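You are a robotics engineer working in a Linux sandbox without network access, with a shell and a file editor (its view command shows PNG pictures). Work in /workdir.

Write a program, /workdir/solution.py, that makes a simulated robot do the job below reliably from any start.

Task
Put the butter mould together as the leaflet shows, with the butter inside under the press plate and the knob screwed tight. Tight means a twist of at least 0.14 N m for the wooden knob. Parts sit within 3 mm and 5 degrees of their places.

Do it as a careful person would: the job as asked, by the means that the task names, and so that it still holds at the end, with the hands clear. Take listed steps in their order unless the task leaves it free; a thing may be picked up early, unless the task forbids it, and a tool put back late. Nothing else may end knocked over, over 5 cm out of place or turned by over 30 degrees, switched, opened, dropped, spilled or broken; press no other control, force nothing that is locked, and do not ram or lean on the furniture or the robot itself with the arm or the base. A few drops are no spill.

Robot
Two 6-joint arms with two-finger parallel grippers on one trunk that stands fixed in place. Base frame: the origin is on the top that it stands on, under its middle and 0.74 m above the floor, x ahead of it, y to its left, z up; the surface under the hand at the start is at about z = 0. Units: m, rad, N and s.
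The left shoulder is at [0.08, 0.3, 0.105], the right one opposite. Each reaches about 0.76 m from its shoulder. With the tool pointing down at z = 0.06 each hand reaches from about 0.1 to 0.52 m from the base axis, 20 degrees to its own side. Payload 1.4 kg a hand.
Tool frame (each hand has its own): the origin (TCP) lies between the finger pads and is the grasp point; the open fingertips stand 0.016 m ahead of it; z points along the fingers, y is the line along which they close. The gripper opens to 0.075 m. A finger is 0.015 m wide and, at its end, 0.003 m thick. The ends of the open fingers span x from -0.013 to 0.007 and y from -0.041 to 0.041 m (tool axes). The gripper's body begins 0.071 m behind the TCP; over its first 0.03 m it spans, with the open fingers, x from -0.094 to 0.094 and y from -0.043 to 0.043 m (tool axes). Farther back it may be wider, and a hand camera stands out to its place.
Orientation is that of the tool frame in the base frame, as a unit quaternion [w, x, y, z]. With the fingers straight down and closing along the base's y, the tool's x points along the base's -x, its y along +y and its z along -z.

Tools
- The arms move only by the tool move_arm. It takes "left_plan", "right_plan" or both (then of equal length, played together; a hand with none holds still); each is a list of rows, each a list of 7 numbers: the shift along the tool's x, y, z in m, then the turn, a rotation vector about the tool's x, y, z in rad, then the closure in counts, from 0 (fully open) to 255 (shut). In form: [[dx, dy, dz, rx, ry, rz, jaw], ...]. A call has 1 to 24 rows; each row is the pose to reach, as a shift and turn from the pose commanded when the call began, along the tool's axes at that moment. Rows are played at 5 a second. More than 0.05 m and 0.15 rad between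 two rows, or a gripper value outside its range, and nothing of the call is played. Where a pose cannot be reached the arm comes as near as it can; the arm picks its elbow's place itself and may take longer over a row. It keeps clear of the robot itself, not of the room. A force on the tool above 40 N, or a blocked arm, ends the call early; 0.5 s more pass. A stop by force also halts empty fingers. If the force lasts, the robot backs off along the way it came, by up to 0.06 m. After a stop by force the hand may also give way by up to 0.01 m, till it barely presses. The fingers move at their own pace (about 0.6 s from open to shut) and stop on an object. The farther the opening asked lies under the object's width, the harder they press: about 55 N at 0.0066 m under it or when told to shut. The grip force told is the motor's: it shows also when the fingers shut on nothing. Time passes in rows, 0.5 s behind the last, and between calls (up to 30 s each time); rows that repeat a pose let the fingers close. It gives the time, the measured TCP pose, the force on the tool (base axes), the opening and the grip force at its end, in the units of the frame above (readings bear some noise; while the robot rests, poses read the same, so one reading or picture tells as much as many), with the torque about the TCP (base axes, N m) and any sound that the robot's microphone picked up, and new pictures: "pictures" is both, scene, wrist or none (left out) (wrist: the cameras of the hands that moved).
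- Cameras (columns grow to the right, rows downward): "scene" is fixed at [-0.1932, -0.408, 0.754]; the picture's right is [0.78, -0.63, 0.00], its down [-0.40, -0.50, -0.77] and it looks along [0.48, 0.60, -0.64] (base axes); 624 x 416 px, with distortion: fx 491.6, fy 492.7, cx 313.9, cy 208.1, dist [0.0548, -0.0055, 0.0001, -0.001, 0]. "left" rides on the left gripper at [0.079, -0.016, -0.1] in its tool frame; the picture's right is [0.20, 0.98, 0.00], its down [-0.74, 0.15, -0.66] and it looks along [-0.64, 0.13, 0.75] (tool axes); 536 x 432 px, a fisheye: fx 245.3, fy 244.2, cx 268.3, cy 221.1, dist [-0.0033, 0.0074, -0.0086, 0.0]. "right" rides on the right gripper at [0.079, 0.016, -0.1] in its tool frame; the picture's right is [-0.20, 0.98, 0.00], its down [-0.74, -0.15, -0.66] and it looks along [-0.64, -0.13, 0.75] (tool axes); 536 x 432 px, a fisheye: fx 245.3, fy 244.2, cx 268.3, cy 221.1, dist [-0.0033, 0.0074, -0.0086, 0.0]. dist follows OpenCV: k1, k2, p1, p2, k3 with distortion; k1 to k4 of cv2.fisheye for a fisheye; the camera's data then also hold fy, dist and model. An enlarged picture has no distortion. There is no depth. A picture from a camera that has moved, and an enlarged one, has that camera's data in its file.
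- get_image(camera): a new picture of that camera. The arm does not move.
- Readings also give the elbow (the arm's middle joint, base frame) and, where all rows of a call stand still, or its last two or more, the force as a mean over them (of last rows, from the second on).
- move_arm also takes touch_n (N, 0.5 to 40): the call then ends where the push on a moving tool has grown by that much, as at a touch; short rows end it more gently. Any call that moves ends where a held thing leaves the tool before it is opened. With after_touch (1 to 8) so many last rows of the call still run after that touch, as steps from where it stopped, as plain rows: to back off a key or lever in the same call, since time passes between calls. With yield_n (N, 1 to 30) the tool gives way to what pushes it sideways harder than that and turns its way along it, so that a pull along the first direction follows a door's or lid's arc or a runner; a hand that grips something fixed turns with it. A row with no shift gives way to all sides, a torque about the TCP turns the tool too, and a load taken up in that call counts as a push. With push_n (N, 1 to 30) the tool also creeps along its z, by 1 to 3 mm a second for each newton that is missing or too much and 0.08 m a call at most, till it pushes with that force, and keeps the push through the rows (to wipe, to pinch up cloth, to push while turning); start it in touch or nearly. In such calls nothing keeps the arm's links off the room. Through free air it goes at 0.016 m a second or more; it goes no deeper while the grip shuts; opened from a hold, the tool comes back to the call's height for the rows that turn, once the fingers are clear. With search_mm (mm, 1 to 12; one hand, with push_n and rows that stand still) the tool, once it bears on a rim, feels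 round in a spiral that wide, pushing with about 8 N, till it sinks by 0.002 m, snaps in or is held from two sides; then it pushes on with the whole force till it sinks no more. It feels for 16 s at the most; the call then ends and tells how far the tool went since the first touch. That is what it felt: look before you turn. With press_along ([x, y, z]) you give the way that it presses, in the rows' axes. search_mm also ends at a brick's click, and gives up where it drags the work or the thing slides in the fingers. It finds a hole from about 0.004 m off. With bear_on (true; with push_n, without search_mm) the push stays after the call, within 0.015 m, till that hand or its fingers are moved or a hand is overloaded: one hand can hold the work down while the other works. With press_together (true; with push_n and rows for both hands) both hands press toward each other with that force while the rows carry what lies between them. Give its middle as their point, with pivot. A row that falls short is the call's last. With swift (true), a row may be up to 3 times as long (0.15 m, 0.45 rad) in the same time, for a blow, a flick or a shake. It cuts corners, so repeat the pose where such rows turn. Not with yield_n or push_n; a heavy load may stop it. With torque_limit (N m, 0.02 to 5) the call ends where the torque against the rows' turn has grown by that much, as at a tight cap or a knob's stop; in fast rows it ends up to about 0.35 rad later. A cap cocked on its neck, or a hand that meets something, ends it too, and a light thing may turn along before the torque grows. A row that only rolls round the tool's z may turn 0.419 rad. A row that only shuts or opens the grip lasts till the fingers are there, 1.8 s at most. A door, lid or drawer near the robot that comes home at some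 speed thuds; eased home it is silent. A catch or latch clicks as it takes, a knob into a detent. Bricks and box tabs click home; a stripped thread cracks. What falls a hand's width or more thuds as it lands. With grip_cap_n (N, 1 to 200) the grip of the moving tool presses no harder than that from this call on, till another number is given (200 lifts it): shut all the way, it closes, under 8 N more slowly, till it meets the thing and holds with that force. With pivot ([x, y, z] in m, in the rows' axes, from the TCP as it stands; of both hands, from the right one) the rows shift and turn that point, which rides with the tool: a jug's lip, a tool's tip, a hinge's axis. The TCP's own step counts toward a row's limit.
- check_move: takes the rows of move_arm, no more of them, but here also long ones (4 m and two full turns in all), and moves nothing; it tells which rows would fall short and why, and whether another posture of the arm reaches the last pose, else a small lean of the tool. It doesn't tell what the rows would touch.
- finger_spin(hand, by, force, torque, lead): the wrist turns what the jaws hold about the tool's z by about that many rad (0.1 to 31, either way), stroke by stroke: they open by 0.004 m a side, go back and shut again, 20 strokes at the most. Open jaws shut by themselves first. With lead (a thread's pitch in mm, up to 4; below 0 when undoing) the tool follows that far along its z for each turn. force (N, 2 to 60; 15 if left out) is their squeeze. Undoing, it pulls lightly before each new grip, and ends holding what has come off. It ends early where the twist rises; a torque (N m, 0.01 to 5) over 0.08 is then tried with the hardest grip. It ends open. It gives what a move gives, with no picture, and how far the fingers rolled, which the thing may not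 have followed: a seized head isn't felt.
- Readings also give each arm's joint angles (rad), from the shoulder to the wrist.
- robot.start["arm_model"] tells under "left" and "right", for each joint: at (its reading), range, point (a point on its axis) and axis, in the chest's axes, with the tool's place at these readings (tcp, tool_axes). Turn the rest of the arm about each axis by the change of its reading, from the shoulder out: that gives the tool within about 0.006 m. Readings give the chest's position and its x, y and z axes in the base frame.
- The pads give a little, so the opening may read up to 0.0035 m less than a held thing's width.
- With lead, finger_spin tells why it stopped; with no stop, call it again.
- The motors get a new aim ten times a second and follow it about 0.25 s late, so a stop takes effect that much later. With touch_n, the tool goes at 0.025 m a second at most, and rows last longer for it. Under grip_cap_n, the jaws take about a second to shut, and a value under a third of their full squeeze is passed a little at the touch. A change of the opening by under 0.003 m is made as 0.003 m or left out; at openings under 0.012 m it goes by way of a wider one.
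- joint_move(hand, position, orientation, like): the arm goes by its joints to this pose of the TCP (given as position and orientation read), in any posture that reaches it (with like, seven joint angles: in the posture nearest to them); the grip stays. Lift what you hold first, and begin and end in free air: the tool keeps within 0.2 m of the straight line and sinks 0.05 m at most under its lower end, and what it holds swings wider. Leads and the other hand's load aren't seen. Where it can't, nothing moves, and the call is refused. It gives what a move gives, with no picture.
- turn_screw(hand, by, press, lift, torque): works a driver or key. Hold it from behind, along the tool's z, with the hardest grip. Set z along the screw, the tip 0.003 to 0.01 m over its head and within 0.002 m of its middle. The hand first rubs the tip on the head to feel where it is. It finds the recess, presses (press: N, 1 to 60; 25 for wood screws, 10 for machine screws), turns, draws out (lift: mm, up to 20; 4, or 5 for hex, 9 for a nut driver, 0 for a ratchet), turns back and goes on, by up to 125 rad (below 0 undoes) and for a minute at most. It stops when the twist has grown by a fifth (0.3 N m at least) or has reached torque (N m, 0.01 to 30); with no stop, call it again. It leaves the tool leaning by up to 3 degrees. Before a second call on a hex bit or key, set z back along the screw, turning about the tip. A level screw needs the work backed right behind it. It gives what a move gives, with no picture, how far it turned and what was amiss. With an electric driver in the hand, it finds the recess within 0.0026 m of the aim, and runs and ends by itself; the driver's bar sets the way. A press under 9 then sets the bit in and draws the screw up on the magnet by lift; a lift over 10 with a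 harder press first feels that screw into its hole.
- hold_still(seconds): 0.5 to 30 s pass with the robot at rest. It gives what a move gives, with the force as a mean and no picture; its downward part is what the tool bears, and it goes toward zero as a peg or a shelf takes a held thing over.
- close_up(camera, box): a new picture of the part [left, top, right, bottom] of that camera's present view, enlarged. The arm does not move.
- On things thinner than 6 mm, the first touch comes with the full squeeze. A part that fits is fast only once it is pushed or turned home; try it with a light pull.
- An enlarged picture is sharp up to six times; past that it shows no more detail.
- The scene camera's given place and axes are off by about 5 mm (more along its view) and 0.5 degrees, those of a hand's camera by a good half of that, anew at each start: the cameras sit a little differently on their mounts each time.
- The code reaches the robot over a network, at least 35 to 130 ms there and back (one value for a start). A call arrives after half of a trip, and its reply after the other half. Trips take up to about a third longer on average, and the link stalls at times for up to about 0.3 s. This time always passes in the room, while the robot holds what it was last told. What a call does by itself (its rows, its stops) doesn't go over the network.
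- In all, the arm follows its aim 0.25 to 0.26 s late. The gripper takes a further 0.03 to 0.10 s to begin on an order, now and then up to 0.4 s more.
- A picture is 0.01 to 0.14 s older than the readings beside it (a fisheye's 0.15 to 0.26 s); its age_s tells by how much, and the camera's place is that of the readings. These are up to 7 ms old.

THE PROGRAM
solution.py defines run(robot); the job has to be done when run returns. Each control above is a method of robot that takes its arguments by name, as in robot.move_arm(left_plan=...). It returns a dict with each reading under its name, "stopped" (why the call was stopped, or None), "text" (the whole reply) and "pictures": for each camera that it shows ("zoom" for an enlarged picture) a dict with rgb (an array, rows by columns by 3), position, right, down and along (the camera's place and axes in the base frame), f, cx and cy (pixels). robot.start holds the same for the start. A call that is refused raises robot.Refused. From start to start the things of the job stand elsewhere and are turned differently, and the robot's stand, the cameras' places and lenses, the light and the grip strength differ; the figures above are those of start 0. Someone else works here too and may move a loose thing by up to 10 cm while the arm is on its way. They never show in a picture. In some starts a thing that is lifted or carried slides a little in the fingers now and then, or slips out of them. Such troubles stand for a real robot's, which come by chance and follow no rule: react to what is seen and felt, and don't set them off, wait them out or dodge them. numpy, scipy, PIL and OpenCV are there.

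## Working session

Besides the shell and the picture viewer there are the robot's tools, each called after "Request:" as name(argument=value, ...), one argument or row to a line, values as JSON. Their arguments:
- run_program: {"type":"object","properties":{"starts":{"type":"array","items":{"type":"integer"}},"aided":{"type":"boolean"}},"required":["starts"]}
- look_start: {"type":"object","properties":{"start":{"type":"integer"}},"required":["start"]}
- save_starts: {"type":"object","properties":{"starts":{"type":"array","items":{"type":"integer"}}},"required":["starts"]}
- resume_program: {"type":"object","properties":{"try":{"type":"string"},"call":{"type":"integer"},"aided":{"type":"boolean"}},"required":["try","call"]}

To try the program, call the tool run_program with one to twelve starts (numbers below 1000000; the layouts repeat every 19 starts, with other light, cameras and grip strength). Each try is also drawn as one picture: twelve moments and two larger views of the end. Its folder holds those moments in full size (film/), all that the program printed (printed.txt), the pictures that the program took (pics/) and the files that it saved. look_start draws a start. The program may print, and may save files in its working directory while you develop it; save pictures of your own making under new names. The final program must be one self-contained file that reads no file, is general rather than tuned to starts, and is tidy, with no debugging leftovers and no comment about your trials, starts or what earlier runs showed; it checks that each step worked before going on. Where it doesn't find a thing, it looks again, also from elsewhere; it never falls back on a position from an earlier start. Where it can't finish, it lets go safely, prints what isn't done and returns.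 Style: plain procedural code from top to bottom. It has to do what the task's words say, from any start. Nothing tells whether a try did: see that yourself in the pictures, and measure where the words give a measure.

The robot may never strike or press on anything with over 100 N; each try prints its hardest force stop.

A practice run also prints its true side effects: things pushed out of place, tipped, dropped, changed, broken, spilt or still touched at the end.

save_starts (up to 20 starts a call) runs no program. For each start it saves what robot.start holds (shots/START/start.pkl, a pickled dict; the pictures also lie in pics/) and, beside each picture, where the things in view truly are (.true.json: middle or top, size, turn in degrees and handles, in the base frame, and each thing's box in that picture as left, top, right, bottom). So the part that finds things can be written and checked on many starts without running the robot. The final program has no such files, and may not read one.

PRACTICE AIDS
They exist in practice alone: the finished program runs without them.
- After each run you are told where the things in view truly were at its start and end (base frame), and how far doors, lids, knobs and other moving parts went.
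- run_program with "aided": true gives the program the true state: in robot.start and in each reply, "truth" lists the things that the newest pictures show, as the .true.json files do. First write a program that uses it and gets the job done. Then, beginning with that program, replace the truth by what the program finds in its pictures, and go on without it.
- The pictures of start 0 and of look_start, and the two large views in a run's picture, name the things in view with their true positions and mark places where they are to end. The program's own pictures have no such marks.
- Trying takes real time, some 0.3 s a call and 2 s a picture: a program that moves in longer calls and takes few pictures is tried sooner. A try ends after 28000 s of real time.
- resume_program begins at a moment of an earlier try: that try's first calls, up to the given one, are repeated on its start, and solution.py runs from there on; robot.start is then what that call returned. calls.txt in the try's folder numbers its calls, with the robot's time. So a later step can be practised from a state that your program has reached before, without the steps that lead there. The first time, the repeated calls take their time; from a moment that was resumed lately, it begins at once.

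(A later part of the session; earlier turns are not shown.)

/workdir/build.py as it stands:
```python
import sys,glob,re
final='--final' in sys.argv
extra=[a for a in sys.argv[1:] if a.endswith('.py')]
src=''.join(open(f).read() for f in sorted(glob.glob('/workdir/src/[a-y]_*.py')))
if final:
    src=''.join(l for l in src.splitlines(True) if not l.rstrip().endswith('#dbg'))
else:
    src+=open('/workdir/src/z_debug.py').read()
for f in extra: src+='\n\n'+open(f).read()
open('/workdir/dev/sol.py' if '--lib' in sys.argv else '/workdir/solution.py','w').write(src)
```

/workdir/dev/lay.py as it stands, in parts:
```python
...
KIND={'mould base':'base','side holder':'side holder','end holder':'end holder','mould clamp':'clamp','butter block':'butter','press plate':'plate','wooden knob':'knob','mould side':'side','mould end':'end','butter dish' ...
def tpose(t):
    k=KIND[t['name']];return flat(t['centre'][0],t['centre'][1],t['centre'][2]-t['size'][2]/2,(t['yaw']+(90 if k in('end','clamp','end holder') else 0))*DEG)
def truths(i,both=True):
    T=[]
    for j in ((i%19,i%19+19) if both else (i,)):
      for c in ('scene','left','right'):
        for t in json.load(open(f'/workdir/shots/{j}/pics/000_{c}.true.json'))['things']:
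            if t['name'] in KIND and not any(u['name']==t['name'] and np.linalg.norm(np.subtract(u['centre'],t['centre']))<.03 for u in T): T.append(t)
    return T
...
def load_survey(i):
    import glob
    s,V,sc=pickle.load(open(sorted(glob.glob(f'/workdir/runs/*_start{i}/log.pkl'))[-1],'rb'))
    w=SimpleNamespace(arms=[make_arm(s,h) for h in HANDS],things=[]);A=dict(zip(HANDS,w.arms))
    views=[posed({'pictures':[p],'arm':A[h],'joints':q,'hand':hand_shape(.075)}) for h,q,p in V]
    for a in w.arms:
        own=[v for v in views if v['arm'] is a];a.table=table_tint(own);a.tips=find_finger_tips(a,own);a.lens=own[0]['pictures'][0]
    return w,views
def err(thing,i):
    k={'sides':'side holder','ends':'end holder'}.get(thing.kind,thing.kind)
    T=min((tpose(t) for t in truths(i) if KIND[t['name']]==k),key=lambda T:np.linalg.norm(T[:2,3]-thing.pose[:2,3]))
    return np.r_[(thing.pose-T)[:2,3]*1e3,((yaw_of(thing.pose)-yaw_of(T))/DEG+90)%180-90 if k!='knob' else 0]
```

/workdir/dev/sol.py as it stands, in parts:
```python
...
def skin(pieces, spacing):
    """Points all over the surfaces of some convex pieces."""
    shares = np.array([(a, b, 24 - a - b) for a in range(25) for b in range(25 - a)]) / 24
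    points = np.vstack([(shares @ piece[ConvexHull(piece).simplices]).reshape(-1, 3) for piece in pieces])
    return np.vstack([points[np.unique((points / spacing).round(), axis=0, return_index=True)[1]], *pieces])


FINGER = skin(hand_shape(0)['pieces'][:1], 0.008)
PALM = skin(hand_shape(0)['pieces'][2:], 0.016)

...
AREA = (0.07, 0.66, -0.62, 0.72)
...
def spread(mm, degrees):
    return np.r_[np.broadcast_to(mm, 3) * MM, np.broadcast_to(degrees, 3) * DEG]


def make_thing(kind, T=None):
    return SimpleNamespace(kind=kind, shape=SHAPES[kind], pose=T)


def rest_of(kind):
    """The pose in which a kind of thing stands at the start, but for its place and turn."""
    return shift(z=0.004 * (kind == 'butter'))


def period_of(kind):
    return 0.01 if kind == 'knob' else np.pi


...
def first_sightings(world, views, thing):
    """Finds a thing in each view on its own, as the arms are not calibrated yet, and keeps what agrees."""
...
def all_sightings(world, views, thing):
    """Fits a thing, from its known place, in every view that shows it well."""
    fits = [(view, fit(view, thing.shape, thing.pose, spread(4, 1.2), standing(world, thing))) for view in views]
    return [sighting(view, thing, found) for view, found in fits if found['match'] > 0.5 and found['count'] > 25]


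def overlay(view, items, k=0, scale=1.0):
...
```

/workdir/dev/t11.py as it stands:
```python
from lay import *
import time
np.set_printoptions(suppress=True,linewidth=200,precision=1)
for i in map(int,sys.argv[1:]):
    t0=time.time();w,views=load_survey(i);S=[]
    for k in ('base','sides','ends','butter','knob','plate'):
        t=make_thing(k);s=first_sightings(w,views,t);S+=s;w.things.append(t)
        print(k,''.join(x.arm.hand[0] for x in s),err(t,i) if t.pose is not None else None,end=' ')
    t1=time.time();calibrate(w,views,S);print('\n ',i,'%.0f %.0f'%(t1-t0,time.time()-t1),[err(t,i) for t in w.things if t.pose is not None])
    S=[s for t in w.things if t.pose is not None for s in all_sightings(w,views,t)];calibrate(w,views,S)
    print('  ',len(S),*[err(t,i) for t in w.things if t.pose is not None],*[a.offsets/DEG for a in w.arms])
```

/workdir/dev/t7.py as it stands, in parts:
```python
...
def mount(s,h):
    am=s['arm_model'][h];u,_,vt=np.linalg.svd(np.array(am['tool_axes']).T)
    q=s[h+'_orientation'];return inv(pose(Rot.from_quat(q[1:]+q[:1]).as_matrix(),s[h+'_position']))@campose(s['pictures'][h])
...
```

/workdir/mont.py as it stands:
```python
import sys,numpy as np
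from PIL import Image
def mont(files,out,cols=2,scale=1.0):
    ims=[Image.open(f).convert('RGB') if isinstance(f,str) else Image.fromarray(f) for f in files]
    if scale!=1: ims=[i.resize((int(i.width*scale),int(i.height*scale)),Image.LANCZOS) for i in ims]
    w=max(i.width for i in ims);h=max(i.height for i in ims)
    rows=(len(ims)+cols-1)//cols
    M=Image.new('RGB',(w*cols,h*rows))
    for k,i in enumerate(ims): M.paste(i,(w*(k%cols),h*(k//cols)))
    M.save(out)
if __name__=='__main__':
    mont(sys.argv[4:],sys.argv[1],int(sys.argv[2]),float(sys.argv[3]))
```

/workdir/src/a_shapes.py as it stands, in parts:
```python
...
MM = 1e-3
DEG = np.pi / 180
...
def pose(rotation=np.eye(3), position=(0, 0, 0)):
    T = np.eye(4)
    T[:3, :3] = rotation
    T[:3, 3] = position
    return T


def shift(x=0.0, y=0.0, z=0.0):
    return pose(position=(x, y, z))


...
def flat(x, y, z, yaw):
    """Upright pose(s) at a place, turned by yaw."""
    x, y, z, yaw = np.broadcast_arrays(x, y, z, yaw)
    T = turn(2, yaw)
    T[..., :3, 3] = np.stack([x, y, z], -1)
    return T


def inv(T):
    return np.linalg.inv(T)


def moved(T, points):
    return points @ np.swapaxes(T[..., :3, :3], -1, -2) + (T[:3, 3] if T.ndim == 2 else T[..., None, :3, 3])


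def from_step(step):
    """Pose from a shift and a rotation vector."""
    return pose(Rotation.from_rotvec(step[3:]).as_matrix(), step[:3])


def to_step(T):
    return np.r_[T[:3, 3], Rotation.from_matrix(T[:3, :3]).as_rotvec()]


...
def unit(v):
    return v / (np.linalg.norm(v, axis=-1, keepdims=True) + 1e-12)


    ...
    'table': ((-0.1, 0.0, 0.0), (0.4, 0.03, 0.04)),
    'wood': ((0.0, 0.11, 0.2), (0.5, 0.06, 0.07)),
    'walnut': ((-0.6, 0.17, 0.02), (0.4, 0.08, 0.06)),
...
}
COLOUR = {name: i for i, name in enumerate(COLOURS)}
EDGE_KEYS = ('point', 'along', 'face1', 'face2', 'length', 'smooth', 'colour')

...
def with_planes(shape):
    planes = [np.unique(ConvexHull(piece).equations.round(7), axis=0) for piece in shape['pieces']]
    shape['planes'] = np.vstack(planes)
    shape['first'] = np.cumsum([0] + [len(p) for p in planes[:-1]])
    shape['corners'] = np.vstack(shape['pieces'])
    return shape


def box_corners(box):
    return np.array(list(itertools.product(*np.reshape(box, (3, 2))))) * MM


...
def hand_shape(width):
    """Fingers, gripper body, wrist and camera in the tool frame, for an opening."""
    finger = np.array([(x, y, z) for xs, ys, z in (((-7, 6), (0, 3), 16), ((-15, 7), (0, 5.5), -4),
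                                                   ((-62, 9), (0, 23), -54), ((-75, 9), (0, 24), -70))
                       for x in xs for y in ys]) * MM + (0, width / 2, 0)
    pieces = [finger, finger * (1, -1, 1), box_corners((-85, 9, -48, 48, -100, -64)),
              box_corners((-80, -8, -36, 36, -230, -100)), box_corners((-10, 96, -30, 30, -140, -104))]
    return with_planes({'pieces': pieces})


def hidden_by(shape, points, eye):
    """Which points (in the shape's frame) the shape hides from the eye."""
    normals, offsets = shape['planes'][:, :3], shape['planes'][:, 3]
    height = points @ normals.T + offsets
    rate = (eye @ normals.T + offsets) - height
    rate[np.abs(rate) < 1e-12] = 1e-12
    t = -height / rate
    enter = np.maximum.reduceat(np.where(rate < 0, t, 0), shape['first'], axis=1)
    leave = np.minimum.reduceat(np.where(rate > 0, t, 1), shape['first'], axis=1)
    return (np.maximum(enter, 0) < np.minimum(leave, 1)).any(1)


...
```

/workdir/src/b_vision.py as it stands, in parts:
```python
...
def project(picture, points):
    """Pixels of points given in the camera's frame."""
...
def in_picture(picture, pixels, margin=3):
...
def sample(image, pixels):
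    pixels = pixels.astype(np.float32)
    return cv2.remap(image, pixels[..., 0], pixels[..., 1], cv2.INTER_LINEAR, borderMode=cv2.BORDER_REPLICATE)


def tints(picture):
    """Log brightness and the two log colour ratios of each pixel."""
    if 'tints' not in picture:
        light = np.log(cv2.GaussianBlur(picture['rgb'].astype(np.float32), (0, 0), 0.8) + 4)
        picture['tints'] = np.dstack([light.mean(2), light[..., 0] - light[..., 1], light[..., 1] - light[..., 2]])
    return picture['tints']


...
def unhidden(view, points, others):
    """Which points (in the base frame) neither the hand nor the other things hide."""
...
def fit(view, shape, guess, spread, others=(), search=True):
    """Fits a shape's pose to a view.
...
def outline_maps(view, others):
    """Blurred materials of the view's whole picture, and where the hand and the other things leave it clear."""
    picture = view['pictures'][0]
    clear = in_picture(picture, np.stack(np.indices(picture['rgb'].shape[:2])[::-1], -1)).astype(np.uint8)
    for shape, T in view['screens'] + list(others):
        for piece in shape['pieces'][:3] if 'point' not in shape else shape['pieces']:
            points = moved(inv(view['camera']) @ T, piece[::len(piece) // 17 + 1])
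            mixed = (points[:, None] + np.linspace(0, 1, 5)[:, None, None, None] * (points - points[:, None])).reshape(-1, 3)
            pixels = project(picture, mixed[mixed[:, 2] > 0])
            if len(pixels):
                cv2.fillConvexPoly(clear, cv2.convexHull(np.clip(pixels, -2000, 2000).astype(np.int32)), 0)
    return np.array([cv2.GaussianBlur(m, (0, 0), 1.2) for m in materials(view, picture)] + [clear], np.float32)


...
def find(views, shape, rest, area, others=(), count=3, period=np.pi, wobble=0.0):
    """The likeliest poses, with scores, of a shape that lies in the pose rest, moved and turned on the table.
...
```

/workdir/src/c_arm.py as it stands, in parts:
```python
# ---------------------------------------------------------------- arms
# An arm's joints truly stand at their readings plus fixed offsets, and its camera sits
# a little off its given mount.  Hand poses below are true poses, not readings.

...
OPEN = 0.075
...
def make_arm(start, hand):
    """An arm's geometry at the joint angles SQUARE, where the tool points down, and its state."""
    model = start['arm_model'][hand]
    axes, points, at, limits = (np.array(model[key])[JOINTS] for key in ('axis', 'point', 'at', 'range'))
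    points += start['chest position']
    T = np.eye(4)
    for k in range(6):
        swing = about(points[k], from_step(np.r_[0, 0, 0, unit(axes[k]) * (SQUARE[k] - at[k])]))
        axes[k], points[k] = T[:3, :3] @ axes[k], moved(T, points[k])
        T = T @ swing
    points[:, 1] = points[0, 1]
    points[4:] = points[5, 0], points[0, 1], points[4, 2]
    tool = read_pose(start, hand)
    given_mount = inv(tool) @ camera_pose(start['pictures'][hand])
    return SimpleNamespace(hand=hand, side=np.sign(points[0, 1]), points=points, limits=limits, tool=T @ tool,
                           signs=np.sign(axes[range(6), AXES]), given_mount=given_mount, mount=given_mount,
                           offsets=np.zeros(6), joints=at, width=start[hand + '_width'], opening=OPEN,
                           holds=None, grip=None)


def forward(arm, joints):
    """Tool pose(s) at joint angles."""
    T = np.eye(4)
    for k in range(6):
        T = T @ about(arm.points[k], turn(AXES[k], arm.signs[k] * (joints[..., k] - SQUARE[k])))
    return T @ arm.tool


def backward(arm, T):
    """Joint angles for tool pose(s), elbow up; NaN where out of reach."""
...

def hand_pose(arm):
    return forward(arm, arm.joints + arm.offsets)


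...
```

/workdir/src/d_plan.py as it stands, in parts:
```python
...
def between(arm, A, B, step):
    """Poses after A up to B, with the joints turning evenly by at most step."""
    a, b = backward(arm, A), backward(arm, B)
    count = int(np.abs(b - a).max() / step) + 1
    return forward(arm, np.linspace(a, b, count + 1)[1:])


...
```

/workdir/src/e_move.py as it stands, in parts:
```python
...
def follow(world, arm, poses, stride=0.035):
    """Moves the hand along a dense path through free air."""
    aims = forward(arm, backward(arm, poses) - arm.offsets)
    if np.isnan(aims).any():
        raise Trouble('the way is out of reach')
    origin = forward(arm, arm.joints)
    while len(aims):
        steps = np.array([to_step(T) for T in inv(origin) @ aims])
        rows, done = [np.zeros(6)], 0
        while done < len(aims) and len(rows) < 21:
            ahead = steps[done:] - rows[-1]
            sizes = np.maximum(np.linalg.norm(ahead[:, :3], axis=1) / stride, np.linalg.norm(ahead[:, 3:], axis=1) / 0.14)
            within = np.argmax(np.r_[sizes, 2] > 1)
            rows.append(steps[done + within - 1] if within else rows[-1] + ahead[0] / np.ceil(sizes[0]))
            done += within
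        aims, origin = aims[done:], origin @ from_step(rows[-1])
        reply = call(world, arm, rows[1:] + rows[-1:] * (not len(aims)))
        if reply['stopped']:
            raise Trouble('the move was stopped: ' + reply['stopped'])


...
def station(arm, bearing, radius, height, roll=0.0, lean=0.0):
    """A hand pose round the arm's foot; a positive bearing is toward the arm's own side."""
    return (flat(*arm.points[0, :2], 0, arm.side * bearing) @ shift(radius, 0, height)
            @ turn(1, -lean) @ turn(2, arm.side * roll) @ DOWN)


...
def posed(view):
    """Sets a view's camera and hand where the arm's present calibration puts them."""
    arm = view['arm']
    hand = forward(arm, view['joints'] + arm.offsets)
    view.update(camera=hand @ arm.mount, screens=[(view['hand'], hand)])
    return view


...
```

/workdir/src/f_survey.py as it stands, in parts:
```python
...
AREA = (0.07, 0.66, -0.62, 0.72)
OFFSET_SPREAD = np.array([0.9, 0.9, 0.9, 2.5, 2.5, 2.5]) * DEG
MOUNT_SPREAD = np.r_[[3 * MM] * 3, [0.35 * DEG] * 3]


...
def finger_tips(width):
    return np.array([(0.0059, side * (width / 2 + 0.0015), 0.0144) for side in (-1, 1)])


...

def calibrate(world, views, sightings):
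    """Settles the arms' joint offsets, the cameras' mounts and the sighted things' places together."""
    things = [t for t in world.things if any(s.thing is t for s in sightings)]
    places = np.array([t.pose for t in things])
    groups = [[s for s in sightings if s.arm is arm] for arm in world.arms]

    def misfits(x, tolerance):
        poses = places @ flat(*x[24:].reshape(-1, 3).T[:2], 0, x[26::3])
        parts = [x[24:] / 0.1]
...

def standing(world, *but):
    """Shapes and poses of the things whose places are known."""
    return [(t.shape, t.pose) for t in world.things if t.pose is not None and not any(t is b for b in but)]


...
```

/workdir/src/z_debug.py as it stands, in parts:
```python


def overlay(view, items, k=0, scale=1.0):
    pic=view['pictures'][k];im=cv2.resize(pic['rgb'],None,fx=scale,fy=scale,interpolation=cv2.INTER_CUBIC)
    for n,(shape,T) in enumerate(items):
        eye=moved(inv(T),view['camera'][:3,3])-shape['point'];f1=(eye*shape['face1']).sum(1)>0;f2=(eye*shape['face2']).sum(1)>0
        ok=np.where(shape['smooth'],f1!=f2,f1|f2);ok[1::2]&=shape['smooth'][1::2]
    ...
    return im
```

```bash
cd /workdir; python3 - <<'E'
import re
def sub(f,a,b):
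    s=open(f).read();assert a in s,(f,a);open(f,'w').write(s.replace(a,b))
s=open('src/c_arm.py').read()
s=s[:s.index('def hand_pose(arm)')]+'''def hand_at(arm, joints):
    """True hand pose(s) at joint readings."""
    return shift(*arm.shift) @ forward(arm, joints + arm.offsets)


def joints_at(arm, T):
    """Joint readings at true hand pose(s)."""
    return backward(arm, shift(*-arm.shift) @ T) - arm.offsets


def hand_pose(arm):
    return hand_at(arm, arm.joints)


def slack(arm, T):
    """How far (rad) the joints stay from their limits, and the elbow from straight, at hand pose(s)."""
    joints = joints_at(arm, T)
    room = np.minimum(joints - arm.limits[:, 0], arm.limits[:, 1] - joints).min(-1)
    return np.nan_to_num(np.minimum(room, joints[..., 2] - 0.55), nan=-1.0)
'''
s=s.replace("offsets=np.zeros(6), joints=at, width=start[hand + '_width'], opening=OPEN,\n                           holds=None, grip=None)","offsets=np.zeros(6), shift=np.zeros(3), joints=at, width=start[hand + '_width'],\n                           opening=OPEN, holds=None, grip=None)")
s=s.replace("""# An arm's joints truly stand at their readings plus fixed offsets, and its camera sits
# a little off its given mount.  Hand poses below are true poses, not readings.""","""# An arm's joints truly stand at their readings plus fixed offsets, the whole arm is shifted,
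# and its camera sits a little off its given mount.  Hand poses are true poses, not readings.""")
open('src/c_arm.py','w').write(s)
sub('src/d_plan.py',"""    a, b = backward(arm, A), backward(arm, B)
    count = int(np.abs(b - a).max() / step) + 1
    return forward(arm, np""","""    a, b = joints_at(arm, A), joints_at(arm, B)
    count = int(np.abs(b - a).max() / step) + 1
    return hand_at(arm, np""")
sub('src/e_move.py',"forward(arm, backward(arm, poses) - arm.offsets)","forward(arm, joints_at(arm, poses))")
sub('src/e_move.py',"""    hand = forward(arm, view['joints'] + arm.offsets)""","""    hand = hand_at(arm, view['joints'])""")
s=open('src/f_survey.py').read()
a=s.index('def calibrate(');b=s.index('def standing(')
s=s[:a]+'''def adjust(arm, errors):
    """Gives an arm its errors: joint offsets, the hand's shift at the home pose, the camera's step off its mount."""
    home = backward(arm, station(arm, *HOME))
    arm.offsets, arm.mount = errors[:6], arm.given_mount @ from_step(errors[9:])
    arm.shift = errors[6:9] + (forward(arm, home) - forward(arm, home + arm.offsets))[:3, 3]


def calibrate(world, views, sightings):
    """Settles the arms' errors and the sighted things' places together."""
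    things = [t for t in world.things if any(s.thing is t for s in sightings)]
    places = np.array([t.pose for t in things]).reshape(-1, 4, 4)

    def misfits(x, tolerance):
        for thing, T in zip(things, places @ flat(x[30::3], x[31::3], 0, x[32::3])):
            thing.pose = T
        parts = [x[30:] / 0.1]
        for arm, errors in zip(world.arms, x[:30].reshape(2, 15)):
            adjust(arm, errors)
            tips = project(arm.lens, moved(inv(arm.mount), finger_tips(OPEN)))
            parts += [errors / ERROR_SPREAD, np.arcsinh(2 * (tips - arm.tips)).ravel()]
            own = [s for s in sightings if s.arm is arm]
            if own:
                cameras = hand_at(arm, np.array([s.joints for s in own])) @ arm.mount
                off = [s.back for s in own] @ inv(cameras) @ [s.thing.pose for s in own]
                steps = np.c_[off[:, :3, 3], Rotation.from_matrix(off[:, :3, :3]).as_rotvec()]
                miss = np.einsum('nij,nj->ni', [s.weight for s in own], steps)
                size = (miss ** 2).sum(1, keepdims=True) / tolerance ** 2 + 1e-9
                parts.append((miss * np.sqrt(np.log1p(size) / size)).ravel())
        return np.concatenate(parts)

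    x = np.zeros(30 + 3 * len(things))
    for tolerance in (30, 10, 3):
        x = least_squares(misfits, x, args=(tolerance,), x_scale=0.01, max_nfev=15).x
    misfits(x, tolerance)
    for view in views:
        posed(view)


'''+s[b:]
s=s.replace("""OFFSET_SPREAD = np.array([0.9, 0.9, 0.9, 2.5, 2.5, 2.5]) * DEG
MOUNT_SPREAD = np.r_[[3 * MM] * 3, [0.35 * DEG] * 3]
""","""HOME = (0.0, 0.34, 0.11)
ERROR_SPREAD = np.r_[np.array([0.8, 0.5, 0.5, 3, 2.5, 2.5]) * DEG, [3 * MM] * 6, [0.35 * DEG] * 3]
""")
open('src/f_survey.py','w').write(s)
E
python3 build.py --lib; cd dev; python3 - <<'E'
import pickle,numpy as np
P=np.array([[*(s:=pickle.load(open(f'../shots/{i}/start.pkl','rb')))['left_position'],*s['right_position']] for i in range(38)]);print(P[7],P[26],P.min(0),P.max(0))
E
python3 t11.py 0 3 7 8 | grep "^   "
```

```text
[ 0.186   0.6283  0.1159  0.3988 -0.2967  0.1176] [ 0.1861  0.6282  0.116   0.3986 -0.2966  0.1178] [ 0.1705  0.2959  0.0904  0.3948 -0.2973  0.1161] [ 0.3995  0.6283  0.1245  0.3998 -0.2959  0.1266]
   26 [ 2.3  1.6 -0. ] [ 0.2  0.8 -0.4] [-1.6  2.3  0. ] [ 0.  -0.3 -0.4] [ 0.1  0.1 -0.2  6.4 -1.1 -0.9] [ 1.2  0.1 -0.1  0.4  3.9  1.8]
   24 [ 0.2  1.1 -0.6] [-1.9  0.1  0.2] [-0.4 -0.1  0. ] [-2.5  0.9 -0.6] [ 1.  -0.1 -0.3 -2.4  0.7 -0.4] [ 0.9 -0.1 -0.1 -2.1  2.   1.8]
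   27 [ 0.9  0.1 -0.5] [-1.  -1.4  0.1] [-0.6 -0.   0. ] [-1.6 -1.4 -0.4] [ 0.6 -0.3 -0.2 -3.7  0.6  0.7] [ 0.5  0.4 -0.   2.7  0.3  1.3]
   28 [-2.3  0.1  0.3] [-1.2  1.1 -0.5] [-0.7  0.5  0.2] [-1.6 -0.2  0. ] [ 0.2 -0.2 -0.3] [ 0.1  0.1  0.   0.5 -1.7  3.9] [-0.2  0.1 -0.1 -3.2 -2.5  2.5]
```

```bash
cd /workdir/dev; cat > t15.py <<'E'
from lay import *
# calibrate each survey with things pinned near truth, store
for i in map(int,sys.argv[1:]):
    w,views=load_survey(i);S=[]
    for k in ('base','butter','knob','plate'):
        t=make_thing(k);S+=first_sightings(w,views,t);w.things.append(t)
    calibrate(w,views,S)
    w.things=[make_thing(KIND[t['name']],tpose(t)) for t in truths(i)]
    S=[s for t in w.things if t.kind not in('dish','butter') for s in all_sightings(w,views,t)];calibrate(w,views,S)
    print(i,len(S),' '.join(t.kind[:6]+'%d'%sum(s.thing is t for s in S) for t in w.things))
    for v in views: v['pictures'][0]={k:x for k,x in v['pictures'][0].items() if k not in('tints','materials','light')}
    for a in w.arms: a.lens={k:x for k,x in a.lens.items() if k not in('tints','materials','light')}
    pickle.dump((w,views),open(f'cal{i}.pkl','wb'))
E
python3 t15.py 0 1 2 3 4 > o1.txt & python3 t15.py 5 6 7 8 9 > o2.txt; wait; cat o1.txt o2.txt
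cat > t16.py <<'E'
from lay import *
np.set_printoptions(suppress=True,linewidth=200,precision=2)
D={}
for i in range(10):
    w,views=pickle.load(open(f'cal{i}.pkl','rb'));all_=standing(w)
    for t in w.things:
        P=moved(t.pose,skin(t.shape['pieces'],.005))
        for v in views:
            pic=v['pictures'][0];c=moved(inv(v['camera']),P);px=project(pic,c);ok=in_picture(pic,px)&(np.linalg.norm(c,axis=1)<.45)&(P[:,2]>.003)
            if ok.sum()<5: continue
            eye=v['camera'][:3,3];Q=P[ok];px=px[ok];ray=unit(Q-eye);ok=unhidden(v,Q-ray*3e-4,all_)
            a=unit(np.cross(ray,[.3,.1,1]));b=np.cross(ray,a)
            for d in (a,-a,b,-b):
                X=Q+d*.003;ok&=hidden_by(t.shape,moved(inv(t.pose),X+ray*.05),moved(inv(t.pose),eye))&unhidden(v,X+d*.004,standing(w,t) if t.kind!='butter' else [])
            if ok.sum(): D.setdefault(t.kind,[]).append(np.c_[sample(tints(pic),px[ok][None])[0]-v['arm'].table,np.full(ok.sum(),i)])
for k,v in D.items():
    v=np.vstack(v);D[k]=v;p=np.percentile(v[:,:3],[5,16,50,84,95],axis=0).T;print('%-12s'%k,len(v),*p)
pickle.dump(D,open('colours.pkl','wb'))
E
python3 t16.py
```

```text
0 35 base7 side2 end3 clamp2 side3 end3 clamp5 butter0 plate6 knob4 end ho0 dish0 side h0
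1 52 base8 side7 end7 clamp5 side7 end4 clamp2 butter0 plate6 knob6 side h0 dish0 end ho0
2 27 base4 side6 end6 clamp0 side6 end4 clamp0 butter0 plate0 knob1 end ho0 dish0 side h0
3 28 base7 side1 end1 clamp3 side1 end3 clamp3 butter0 plate6 knob3 end ho0 dish0 side h0
4 21 base4 side4 end3 clamp0 side4 end3 clamp3 butter0 plate0 knob0 dish0 end ho0 side h0
5 36 base7 side4 end4 clamp3 side3 end3 clamp3 butter0 plate4 knob5 end ho0 dish0 side h0
6 48 base7 side4 end7 clamp3 side5 end7 clamp3 butter0 plate7 knob5 end ho0 side h0 dish0
7 39 base8 side4 end2 clamp4 side3 end2 clamp4 butter0 plate6 knob6 side h0 end ho0 dish0
8 48 base8 side6 end5 clamp4 side6 end5 clamp3 butter0 plate7 knob4 dish0 end ho0 side h0
9 55 base8 side7 end5 clamp3 side6 end4 clamp9 butter0 plate7 knob6 dish0 end ho0 side h0
base         36152 [-0.77 -0.39  0.09  0.29  0.42] [0.08 0.1  0.13 0.16 0.21] [0.11 0.15 0.2  0.27 0.35]
side         25571 [-0.9  -0.62 -0.25  0.1   0.32] [0.04 0.06 0.1  0.14 0.17] [0.1  0.14 0.21 0.27 0.32]
end          7473 [-0.77 -0.55 -0.24  0.17  0.45] [0.03 0.05 0.08 0.11 0.13] [0.07 0.12 0.18 0.24 0.28]
clamp        6159 [-1.35 -1.14 -0.7  -0.28 -0.11] [0.02 0.07 0.15 0.25 0.29] [-0.1  -0.06  0.04  0.16  0.23]
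butter       19189 [-0.12 -0.01  0.32  0.64  0.71] [-0.08 -0.05 -0.02  0.02  0.04] [0.2  0.34 0.48 0.57 0.61]
plate        12162 [-0.47 -0.07  0.31  0.47  0.55] [0.02 0.04 0.06 0.09 0.12] [0.11 0.14 0.18 0.24 0.34]
knob         2995 [-1.41 -1.18 -0.7  -0.07  0.1 ] [0.35 0.59 0.79 0.95 1.04] [-0.18 -0.14 -0.04  0.08  0.14]
end holder   8740 [-1.12 -0.92 -0.44 -0.15 -0.03] [-0.25 -0.23 -0.22 -0.19 -0.16] [-0.28 -0.26 -0.23 -0.21 -0.17]
dish         5809 [0.03 0.26 0.48 0.62 0.7 ] [-0.14 -0.13 -0.11 -0.1  -0.06] [-0.14 -0.12 -0.09 -0.05 -0.01]
side holder  8685 [-1.01 -0.83 -0.55 -0.24 -0.09] [-0.25 -0.23 -0.22 -0.2  -0.17] [-0.29 -0.27 -0.24 -0.21 -0.19]
```

```bash
cd /workdir; python3 - <<'E'
s=open('src/a_shapes.py').read()
a=s.index("    'wood': ((");b=s.index("}\nCOLOUR =")
s=s[:a]+"""    'wood': ((0.0, 0.1, 0.2), (0.45, 0.05, 0.065)),
    'walnut': ((-0.7, 0.15, 0.04), (0.45, 0.08, 0.1)),
    'red': ((-0.65, 0.78, -0.03), (0.5, 0.22, 0.12)),
    'yellow': ((0.3, -0.02, 0.47), (0.35, 0.05, 0.13)),
    'slate': ((-0.5, -0.22, -0.23), (0.4, 0.045, 0.05)),
    'white': ((0.45, -0.11, -0.09), (0.3, 0.04, 0.06)),
    'black': ((-1.5, -0.18, -0.22), (0.4, 0.07, 0.09)),
"""+s[b:]
open('src/a_shapes.py','w').write(s)
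E
python3 build.py --lib; cd dev; python3 t11.py 0 1 2 3 4 > o1.txt & python3 t11.py 5 6 7 8 9 > o2.txt; wait; cat o1.txt o2.txt | grep -v "^  [0-9]" | sed 's/  */ /g'
```

```text
base lllllll [8.8 5.3 0.8] sides ll [ 1.5 23.2 0. ] ends ll [10.1 18.2 1.2] butter rrrrlllll [14.1 -1.9 0.1] knob rr [-15.3 16.8 0. ] plate rrrrrl [-1.7 6.2 0.2] 
 31 [ 2.1 1.6 -0. ] [ 3.8 2.6 -0.8] [4.2 3. 0.2] [ 0.1 0.8 -0.3] [-1.7 2.2 0. ] [-0.1 -0.4 -0.4] [ 0.1 0.2 -0.2 6.4 -1.1 -0.9] [ 1.2 0.1 -0.1 0.4 3.9 1.8]
base rrrlll [ 5. -4.7 -0.8] sides ll [11.7 -6.3 -0.5] ends llllll [ 8.9 -10.3 -1.2] butter rrrrl [11.4 1.4 -2.4] knob rrrrrr [ 8.2 -0.8 0. ] plate rrrrrr [ 1.7 4.2 -0.7] 
 40 [-0.4 0.1 -0.2] [0.3 0.4 0.2] [ 0.5 0.1 -0.1] [ 1. -1.1 -0.1] [ 0.5 -1.5 0. ] [-0. -2. 0.5] [ 0.7 -0. -0.1 5.2 0.8 1.5] [ 0.4 0. -0.2 3.3 1.3 -0.7]
base rllll [2.5 1.4 3.1] sides lllll [-6.7 -0.6 2.6] ends rllllll [-0.6 7.7 2.1] butter rrrrrll [11.5 2.9 0.3] knob rrrrrl [10. -1. 0.] plate rrrrrr [ 5.3 -5.7 1.9] 
 22 [-0.6 0.8 0.6] [-0.6 0.8 0.2] [-0.2 1.1 -0.3] [ 1.8 -1.4 0.6] [ 5.1 -3.3 0. ] [-0.7 -2. 0.4] [ 0. -0.3 -0.3 -0.3 -0.2 -2.5] [ 0. 0. 0. 0. -0. 0.]
base llllll [-5.2 1.4 0.9] sides None ends ll [-8.7 -3.2 1.1] butter rrrrllll [-3. 3.3 1.4] knob lll [-6.1 7.2 0. ] plate rll [ 2.9 -7.7 1.3] 
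 27 [ 0.2 1.1 -0.6] [ 0.9 0.7 -0.1] [-2. -0. 0.3] [-0.5 -0.2 0. ] [-2.6 0.8 -0.5] [ 1. -0.1 -0.3 -2.4 0.7 -0.4] [ 0.9 -0.1 -0.1 -2.1 2. 1.8]
base rrrrl [-3.1 -6.1 -1.1] sides llll [ -3.2 -12.4 0.3] ends rllll [ 0.5 -6.7 0. ] butter rrrrl [ 6.3 -13.8 -0. ] knob rrrrl [-0.4 -4.1 0. ] plate rrrr [-2.4 0.5 -0.8] 
 16 [ 3.8 -1.4 1.1] [ 1.6 -1.1 0.8] [1.6 1.5 0.7] [10.3 0.5 1.6] [ 1.9 -0.4 0. ] [ 0.4 -0.7 0.5] [ 0.1 -0.3 -0.3 1. 2. 0.2] [-0. 0. 0. -0. 0. 0.]
base llllll [-1.7 -6.2 2.4] sides ll [-0.6 2.2 2.4] ends lll [3.1 3.1 2.1] butter rrrrlllll [12.1 -9.3 0.4] knob rrrll [ 2.3 -9.9 0. ] plate rrl [ -5.3 -12.9 1. ] 
 34 [-0.6 2.1 -0.6] [ 1.4 1.9 -0.7] [ 1.3 1.2 -0.5] [-0.2 0.2 -0.7] [-1.3 -1. 0. ] [-2.5 -1.7 0.2] [ 1. -0.2 -0.2 2.2 1.7 -2.1] [ 0.7 -0.3 -0.1 -2.4 0.3 1.6]
base llll [-10.5 2.6 0.4] sides lll [ -3.7 -13.5 0.5] ends llllll [-5.4 -5.2 0.4] butter rrrrlllll [10. -2.7 -4.3] knob rrrllll [-4.3 -2.4 0. ] plate rrrll [-1.5 3.3 -1.8] 
 37 [-1.5 -0.4 0.3] [-1.4 -0.4 0.4] [-0.7 0.2 0.4] [-0.8 -0.8 -0.4] [-1.3 -0.3 0. ] [-0.9 -0.6 0.4] [ 0.7 -0.1 -0.2 -2.3 2.2 0.5] [ 0.3 0.2 -0.1 1.2 -1.3 -1.6]
base llll [-5.4 1.8 -0.5] sides lll [ -1.3 -10.4 -0.3] ends lll [ 0.4 -11.3 -0.9] butter rrllll [1. 1.2 0.8] knob rrrlll [ 2.5 11.2 0. ] plate rrrlll [-2.5 6.4 0.9] 
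 36 [ 0.9 -0.1 -0.5] [1.3 0.7 0.1] [ 1.4 0.4 -0.6] [-1.1 -1.4 0.1] [-0.6 -0.2 0. ] [-1.5 -1.6 -0.4] [ 0.5 -0.3 -0.3 -3.6 0.6 0.6] [ 0.6 0.3 -0. 2.7 0.3 1.4]
base rlll [-6.2 -6.7 -3.5] sides lllll [ 3.6 7.7 -4.2] ends llll [ 4.1 -7.2 -3.1] butter rrrl [ -2.7 -11.1 -4.4] knob rrrr [ -3.3 -18.6 0. ] plate rrrr [-14.2 8.9 2.4] 
 36 [-2.1 -0.4 0.1] [-1.1 1.1 -0.5] [-0.7 0.2 0.2] [-0.5 -0.3 0.1] [-1.8 -0.6 0. ] [-0. -1. -0.4] [-0.1 -0.2 -0.2 0.7 -1.9 3.6] [-0.3 0.1 -0.1 -3.3 -2.5 2.5]
base rrrlll [ 3.3 7. -2.9] sides lllll [-3.4 -5.5 0.7] ends lll [-6.5 -1.9 -0.4] butter rrrl [ 7. 2.5 -3.8] knob rrrrrr [ 2.3 -0.8 0. ] plate rrrrrr [-0.9 4. -3.5] 
 39 [ 0.3 0.5 -0.4] [ 0.8 1.2 -0.2] [ 0.8 1.1 -0.6] [ 2.7 -0.1 0. ] [ 1.8 -0.9 0. ] [ 1.2 -1.9 -0. ] [ 1. -0.1 -0.2 -0.8 3.3 0. ] [ 0.9 0.4 -0.1 3.2 2. -1.7]
```

```bash
cd /workdir/dev; cat > t12.py <<'E'
from lay import *
np.set_printoptions(suppress=True,linewidth=200,precision=1)
i=int(sys.argv[1]);w,views=load_survey(i);S=[]
for k in ('base','ends','butter','knob','plate'):
    t=make_thing(k);s=first_sightings(w,views,t);S+=s;w.things.append(t)
calibrate(w,views,S)
for s in S:
    cam=hand_at(s.arm,s.joints)@s.arm.mount;e=to_step(s.back@inv(cam)@s.thing.pose)
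    if s.arm.hand=='right':print(s.arm.hand[0],[n for n,v in enumerate(views) if v['joints'] is s.joints],s.thing.kind,e[:3]*1e3,e[3:]/DEG,'%.1f'%np.linalg.norm(s.weight@e))
for a in w.arms: print(a.offsets/DEG,a.shift*1e3,to_step(inv(a.given_mount)@a.mount)/spread(1,1),(project(a.lens, moved(inv(a.mount), finger_tips(OPEN))) - a.tips).ravel(),a.table)
from mont import mont
mont([overlay(v,standing(w)) for v in views[:4]]+[np.max([v['pictures'][0]['rgb'] for v in views[:7]],0)],'../pics/a.png',3,.8)
E
PYTHONPATH=.. python3 t12.py 2 | tail -12
```

```text
Traceback (most recent call last):
  File "/workdir/dev/t12.py", line 1, in <module>
    from lay import *
  File "/workdir/dev/lay.py", line 1, in <module>
    from sol import *
  File "/workdir/dev/sol.py", line 11, in <module>
    import cv2
ModuleNotFoundError: No module named 'cv2'
```

View /workdir/pics/a.png

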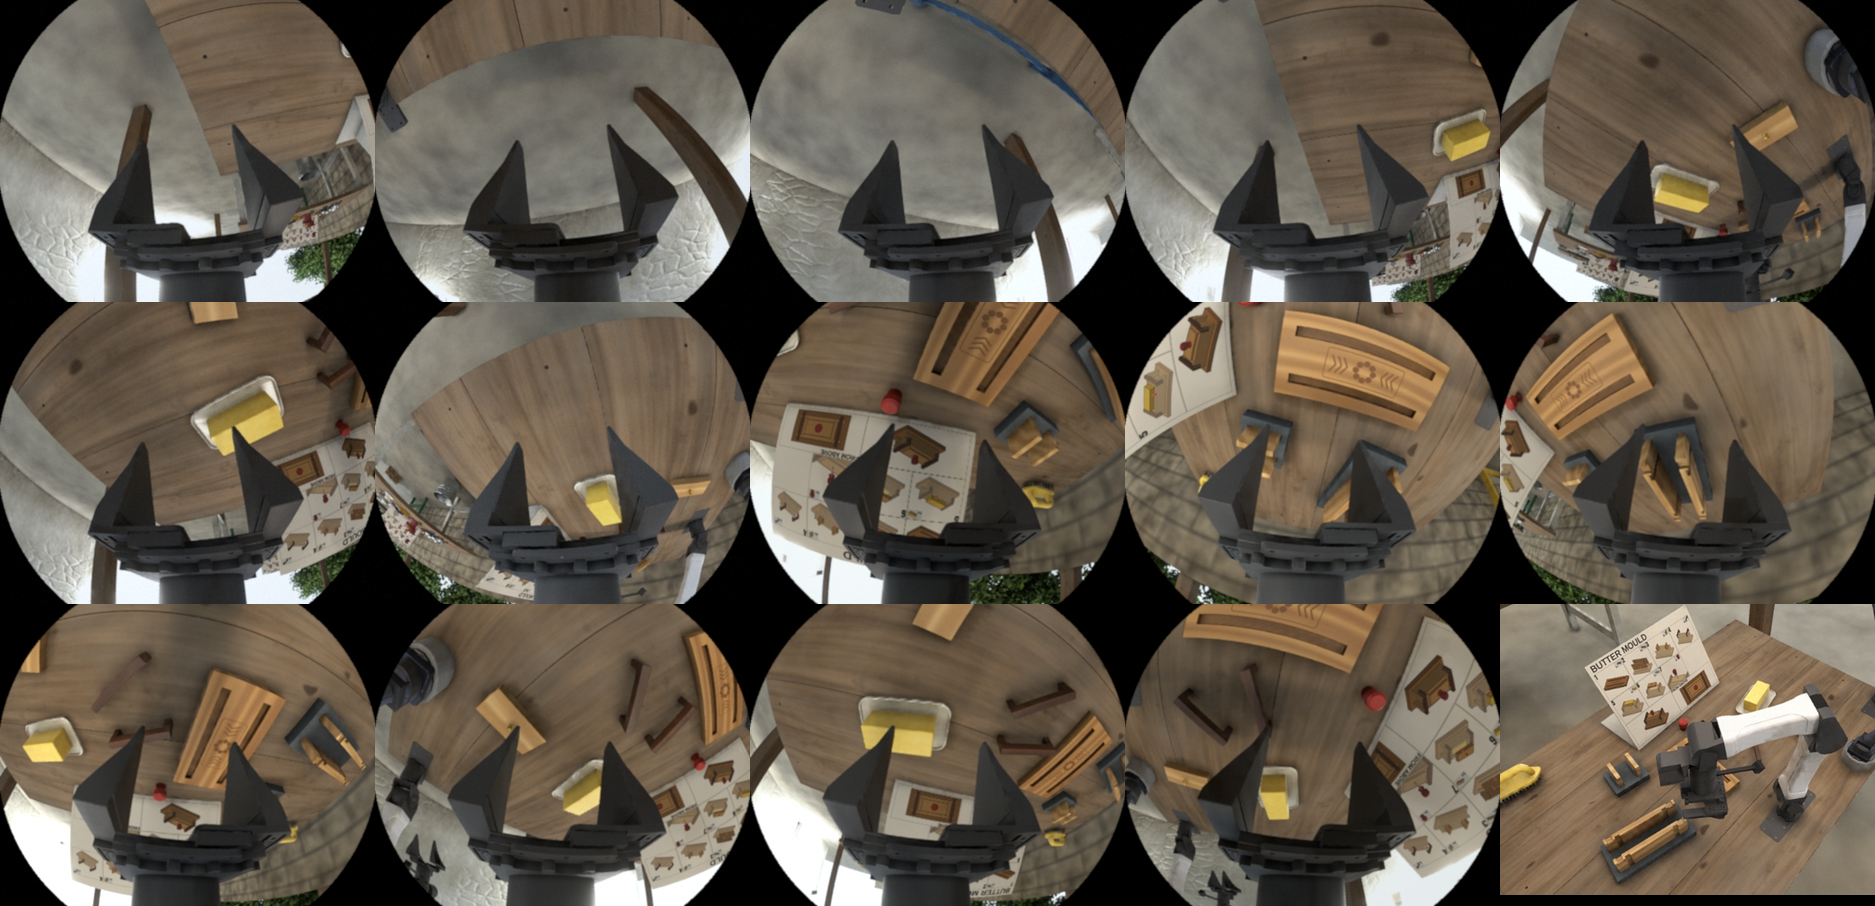

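```bash
cd /workdir/dev; ln -sf ../mont.py mont.py; python3 t12.py 2 | tail -12
```

```text
r [2] knob [ 8.1  2.3 -3. ] [-0.4 -1.5 -6. ] 1.4
r [3] knob [-7.7 -2.4  9.1] [-1.4 -3.6 -5.2] 1.7
r [4] knob [-6.9  1.9  6.8] [ -0.   -2.9 -10.7] 1.1
r [6] knob [-1.1 -1.9  2.5] [-1.2  0.   1.4] 0.8
r [1] plate [-0.4 -0.  -1.2] [-0.9 -0.3  0.1] 0.9
r [2] plate [ 0.9  0.6 -1.4] [ 0.3 -0.7 -0.1] 0.6
r [3] plate [-0.8 -0.1  1.1] [ 0.2  1.5 -0.3] 1.0
r [4] plate [-1.   0.3  0.3] [ 0.5  0.2 -0.1] 0.7
r [5] plate [ 1.3 -0.8 -1.7] [ 0.1 -0.9  0.7] 1.1
r [6] plate [-0.8 -0.6 -4.1] [-2.   0.2  0.2] 2.5
[ 0.4  0.  -0.2 -0.8 -0.  -2.3] [-4.9  0.5 -1. ] [-1.   0.7  3.5 -0.   0.3 -0. ] [ 0.1  0.3 -1.1 -0.2] [4.6 0.2 0.3]
[ 0.   0.5 -0.1  2.3 -2.5  1.2] [10.  -8.2  0.4] [ 1.   1.3 -4.2 -0.1  0.1 -0.1] [ 0.3  0.1 -0.5  0.2] [4.6 0.2 0.2]
```

```bash
cd /workdir/dev; cat >> t12.py <<'E'
for v in views[:7]:
    t=w.things[-1];f=fit(v,t.shape,t.pose,spread(4,1.2),standing(w,t));g=fit(v,t.shape,t.pose,spread(4,1.2));print(f['match'],f['count'],g['match'],g['count'],v['joints'])
E
python3 t12.py 2 | tail -7
```

```text
0.0 0 0.0 0 [-0.1  0.4  1.2  1.4  1.6  0. ]
0.0 0 0.0 0 [-0.4  0.3  1.3  1.4  1.6  1.1]
0.0 0 0.0 0 [-0.9 -0.1  1.8  1.4  1.6  0. ]
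0.0 0 0.0 0 [ 0.  -0.1  1.8  1.4  1.6  0. ]
0.0 0 0.0 0 [ 0.9 -0.   1.8  1.4  1.6  0. ]
0.0 0 0.0 0 [0.7 0.3 1.3 1.4 1.6 0.8]
0.0 0 0.0 0 [ 0.2  0.3  1.4  1.4  1.6 -1.3]
```

View /workdir/pics/a.png

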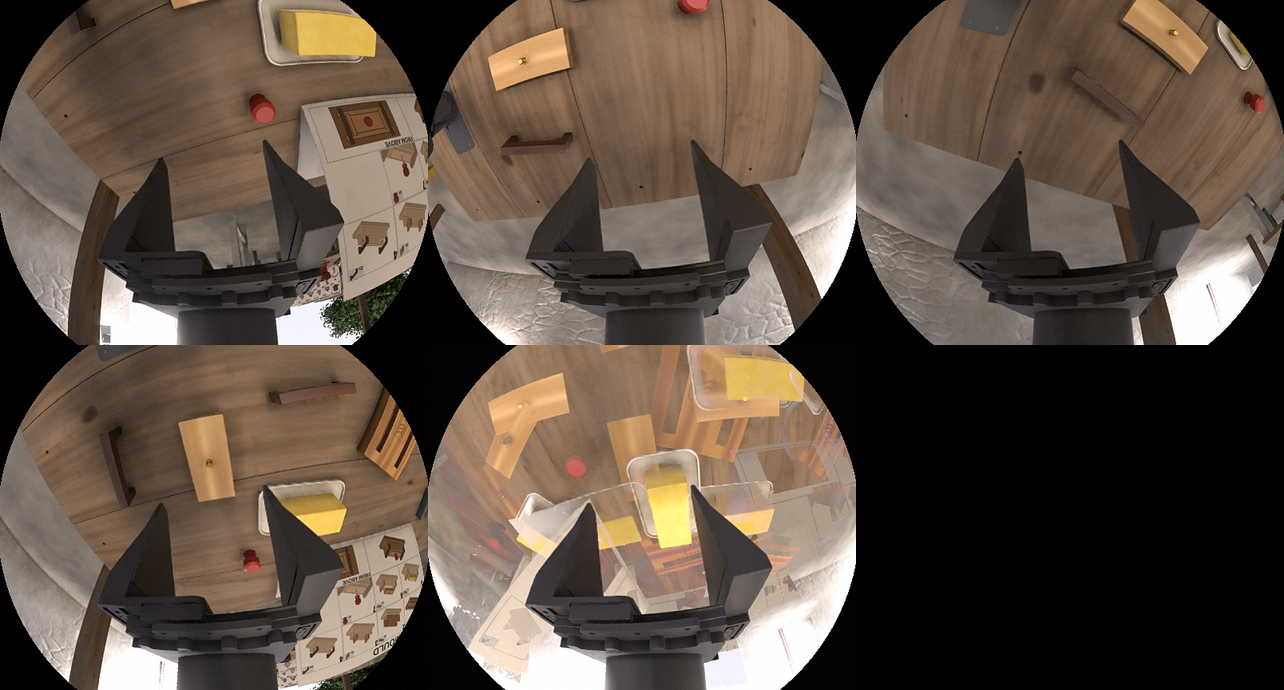

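```bash
cd /workdir; cat > ed.py <<'E'
def sub(f,a,b):
    f='/workdir/src/'+f if not f.startswith('/') else f
    import glob
    if not f.endswith('.py'): f=glob.glob(f+'_*.py')[0]
    s=open(f).read();assert s.count(a)>=1,(f,a);open(f,'w').write(s.replace(a,b))
def between(f,a,b,new):
    import glob
    f=glob.glob('/workdir/src/'+f+'_*.py')[0];s=open(f).read();i=s.index(a);j=s.index(b,i) if b else len(s);open(f,'w').write(s[:i]+new+s[j:])
E
python3 - <<'E'
from ed import *
sub('a','''Fingers, gripper body, wrist and camera in''','''The fingers and the gripper's body in''')
between('a',"    pieces = [finger, finger","\n\ndef hidden_by","    return with_planes({'pieces': [finger, finger * (1, -1, 1), box_corners((-85, 9, -48, 48, -100, -64))]})\n")
sub('b',"shape['pieces'][:3] if 'point' not in shape else shape['pieces']","shape['pieces']")
sub('d',"PALM = skin(hand_shape(0)['pieces'][2:], 0.016)","""PALM = skin([hand_shape(0)['pieces'][2], box_corners((-80, -8, -36, 36, -230, -100)),
             box_corners((-10, 96, -30, 30, -140, -100))], 0.016)""")
E
python3 build.py --lib; cd dev; python3 t15.py 0 1 2 3 4 > o1.txt & python3 t15.py 5 6 7 8 9 > o2.txt; wait; cat o1.txt o2.txt
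cat > t17.py <<'E'
from lay import *
import time
np.set_printoptions(suppress=True,linewidth=200,precision=1)
for i in map(int,sys.argv[1:]):
    w,views=pickle.load(open(f'cal{i}.pkl','rb'));w.things=[];t0=time.time();o=''
    for v in views: v['hand']=hand_shape(.075);posed(v)
    for k in ('base','sides','ends','butter','knob','plate','clamp','clamp'):
        t=make_thing(k);f=find(views,t.shape,rest_of(k),AREA,standing(w),2,period_of(k))
        t.pose=f[0][1];w.things.append(t);e=err(t,i);o+=' %s %.2f/%.2f e%.0f,%.0f'%(k[:2],f[0][0],f[1][0] if len(f)>1 else 0,np.hypot(*e[:2]),e[2])
    print(i,'%.0fs'%(time.time()-t0),o)
E
python3 t17.py 0 1 2 3 4 > o1.txt & python3 t17.py 5 6 7 8 9 > o2.txt; wait; cat o1.txt o2.txt
```

```text
0 42 base7 side2 end3 clamp4 side3 end3 clamp5 butter0 plate6 knob4 end ho2 dish0 side h3
1 60 base8 side7 end7 clamp6 side7 end4 clamp3 butter0 plate6 knob6 side h3 dish0 end ho3
2 68 base8 side7 end6 clamp4 side6 end5 clamp4 butter0 plate6 knob7 end ho8 dish0 side h7
3 31 base7 side1 end1 clamp4 side0 end2 clamp3 butter0 plate6 knob3 end ho3 dish0 side h1
4 58 base8 side4 end4 clamp4 side5 end4 clamp7 butter0 plate6 knob3 dish0 end ho7 side h6
5 48 base7 side4 end4 clamp4 side3 end3 clamp4 butter0 plate5 knob5 end ho5 dish0 side h4
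6 62 base7 side4 end7 clamp5 side5 end7 clamp4 butter0 plate7 knob5 end ho7 side h4 dish0
7 46 base8 side4 end2 clamp5 side2 end2 clamp4 butter0 plate6 knob6 side h4 end ho3 dish0
8 59 base7 side6 end4 clamp5 side6 end5 clamp3 butter0 plate7 knob4 dish0 end ho5 side h7
9 64 base8 side6 end5 clamp4 side6 end4 clamp9 butter0 plate7 knob6 dish0 end ho6 side h3
0 25s  ba 0.50/0.28 e4,-0 si 0.42/0.25 e4,0 en 0.33/0.12 e9,-1 bu 0.79/0.39 e1,0 kn 0.84/0.11 e2,0 pl 0.73/0.50 e0,-0 cl 0.53/0.51 e2,-1 cl 0.51/0.20 e2,0
1 24s  ba 0.44/0.28 e1,-0 si 0.44/0.32 e0,0 en 0.54/0.25 e0,0 bu 0.81/0.52 e2,0 kn 0.86/0.12 e2,0 pl 0.68/0.36 e1,1 cl 0.65/0.54 e1,-0 cl 0.54/0.25 e2,0
2 24s  ba 0.45/0.28 e2,0 si 0.44/0.33 e2,-0 en 0.53/0.21 e1,-2 bu 0.85/0.47 e1,1 kn 0.81/0.12 e3,0 pl 0.68/0.35 e1,-0 cl 0.63/0.53 e2,-0 cl 0.53/0.26 e1,-0
3 23s  ba 0.48/0.28 e1,-0 si 0.39/0.27 e3,0 en 0.35/0.13 e2,-0 bu 0.74/0.36 e2,1 kn 0.69/0.13 e2,0 pl 0.67/0.32 e1,0 cl 0.61/0.53 e2,-2 cl 0.54/0.25 e1,-1
4 22s  ba 0.41/0.27 e1,-0 si 0.54/0.41 e1,0 en 0.42/0.14 e1,0 bu 0.83/0.45 e3,0 kn 0.72/0.11 e1,0 pl 0.73/0.36 e1,1 cl 0.56/0.48 e1,0 cl 0.49/0.21 e0,0
5 28s  ba 0.46/0.28 e2,-1 si 0.30/0.13 e2,-2 en 0.44/0.15 e4,0 bu 0.78/0.35 e1,-1 kn 0.78/0.13 e2,0 pl 0.71/0.40 e2,-1 cl 0.63/0.49 e2,1 cl 0.49/0.25 e2,0
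6 26s  ba 0.47/0.28 e1,1 si 0.46/0.33 e2,0 en 0.52/0.18 e1,1 bu 0.78/0.33 e1,-0 kn 0.75/0.16 e2,0 pl 0.66/0.33 e1,-0 cl 0.57/0.49 e1,1 cl 0.50/0.27 e2,-0
7 30s  ba 0.45/0.27 e2,-0 si 0.33/0.21 e3,-1 en 0.45/0.23 e3,-1 bu 0.79/0.40 e1,1 kn 0.81/0.15 e1,0 pl 0.68/0.36 e2,-1 cl 0.60/0.51 e2,1 cl 0.51/0.29 e2,0
8 22s  ba 0.39/0.26 e2,1 si 0.49/0.34 e2,-1 en 0.39/0.13 e1,1 bu 0.84/0.41 e1,-0 kn 0.84/0.11 e3,0 pl 0.69/0.37 e0,-1 cl 0.65/0.51 e3,1 cl 0.51/0.21 e1,1
9 22s  ba 0.44/0.29 e3,-0 si 0.44/0.28 e1,-1 en 0.49/0.21 e2,-1 bu 0.85/0.46 e3,0 kn 0.85/0.13 e1,0 pl 0.72/0.37 e2,-1 cl 0.60/0.60 e1,1 cl 0.60/0.28 e0,1
```

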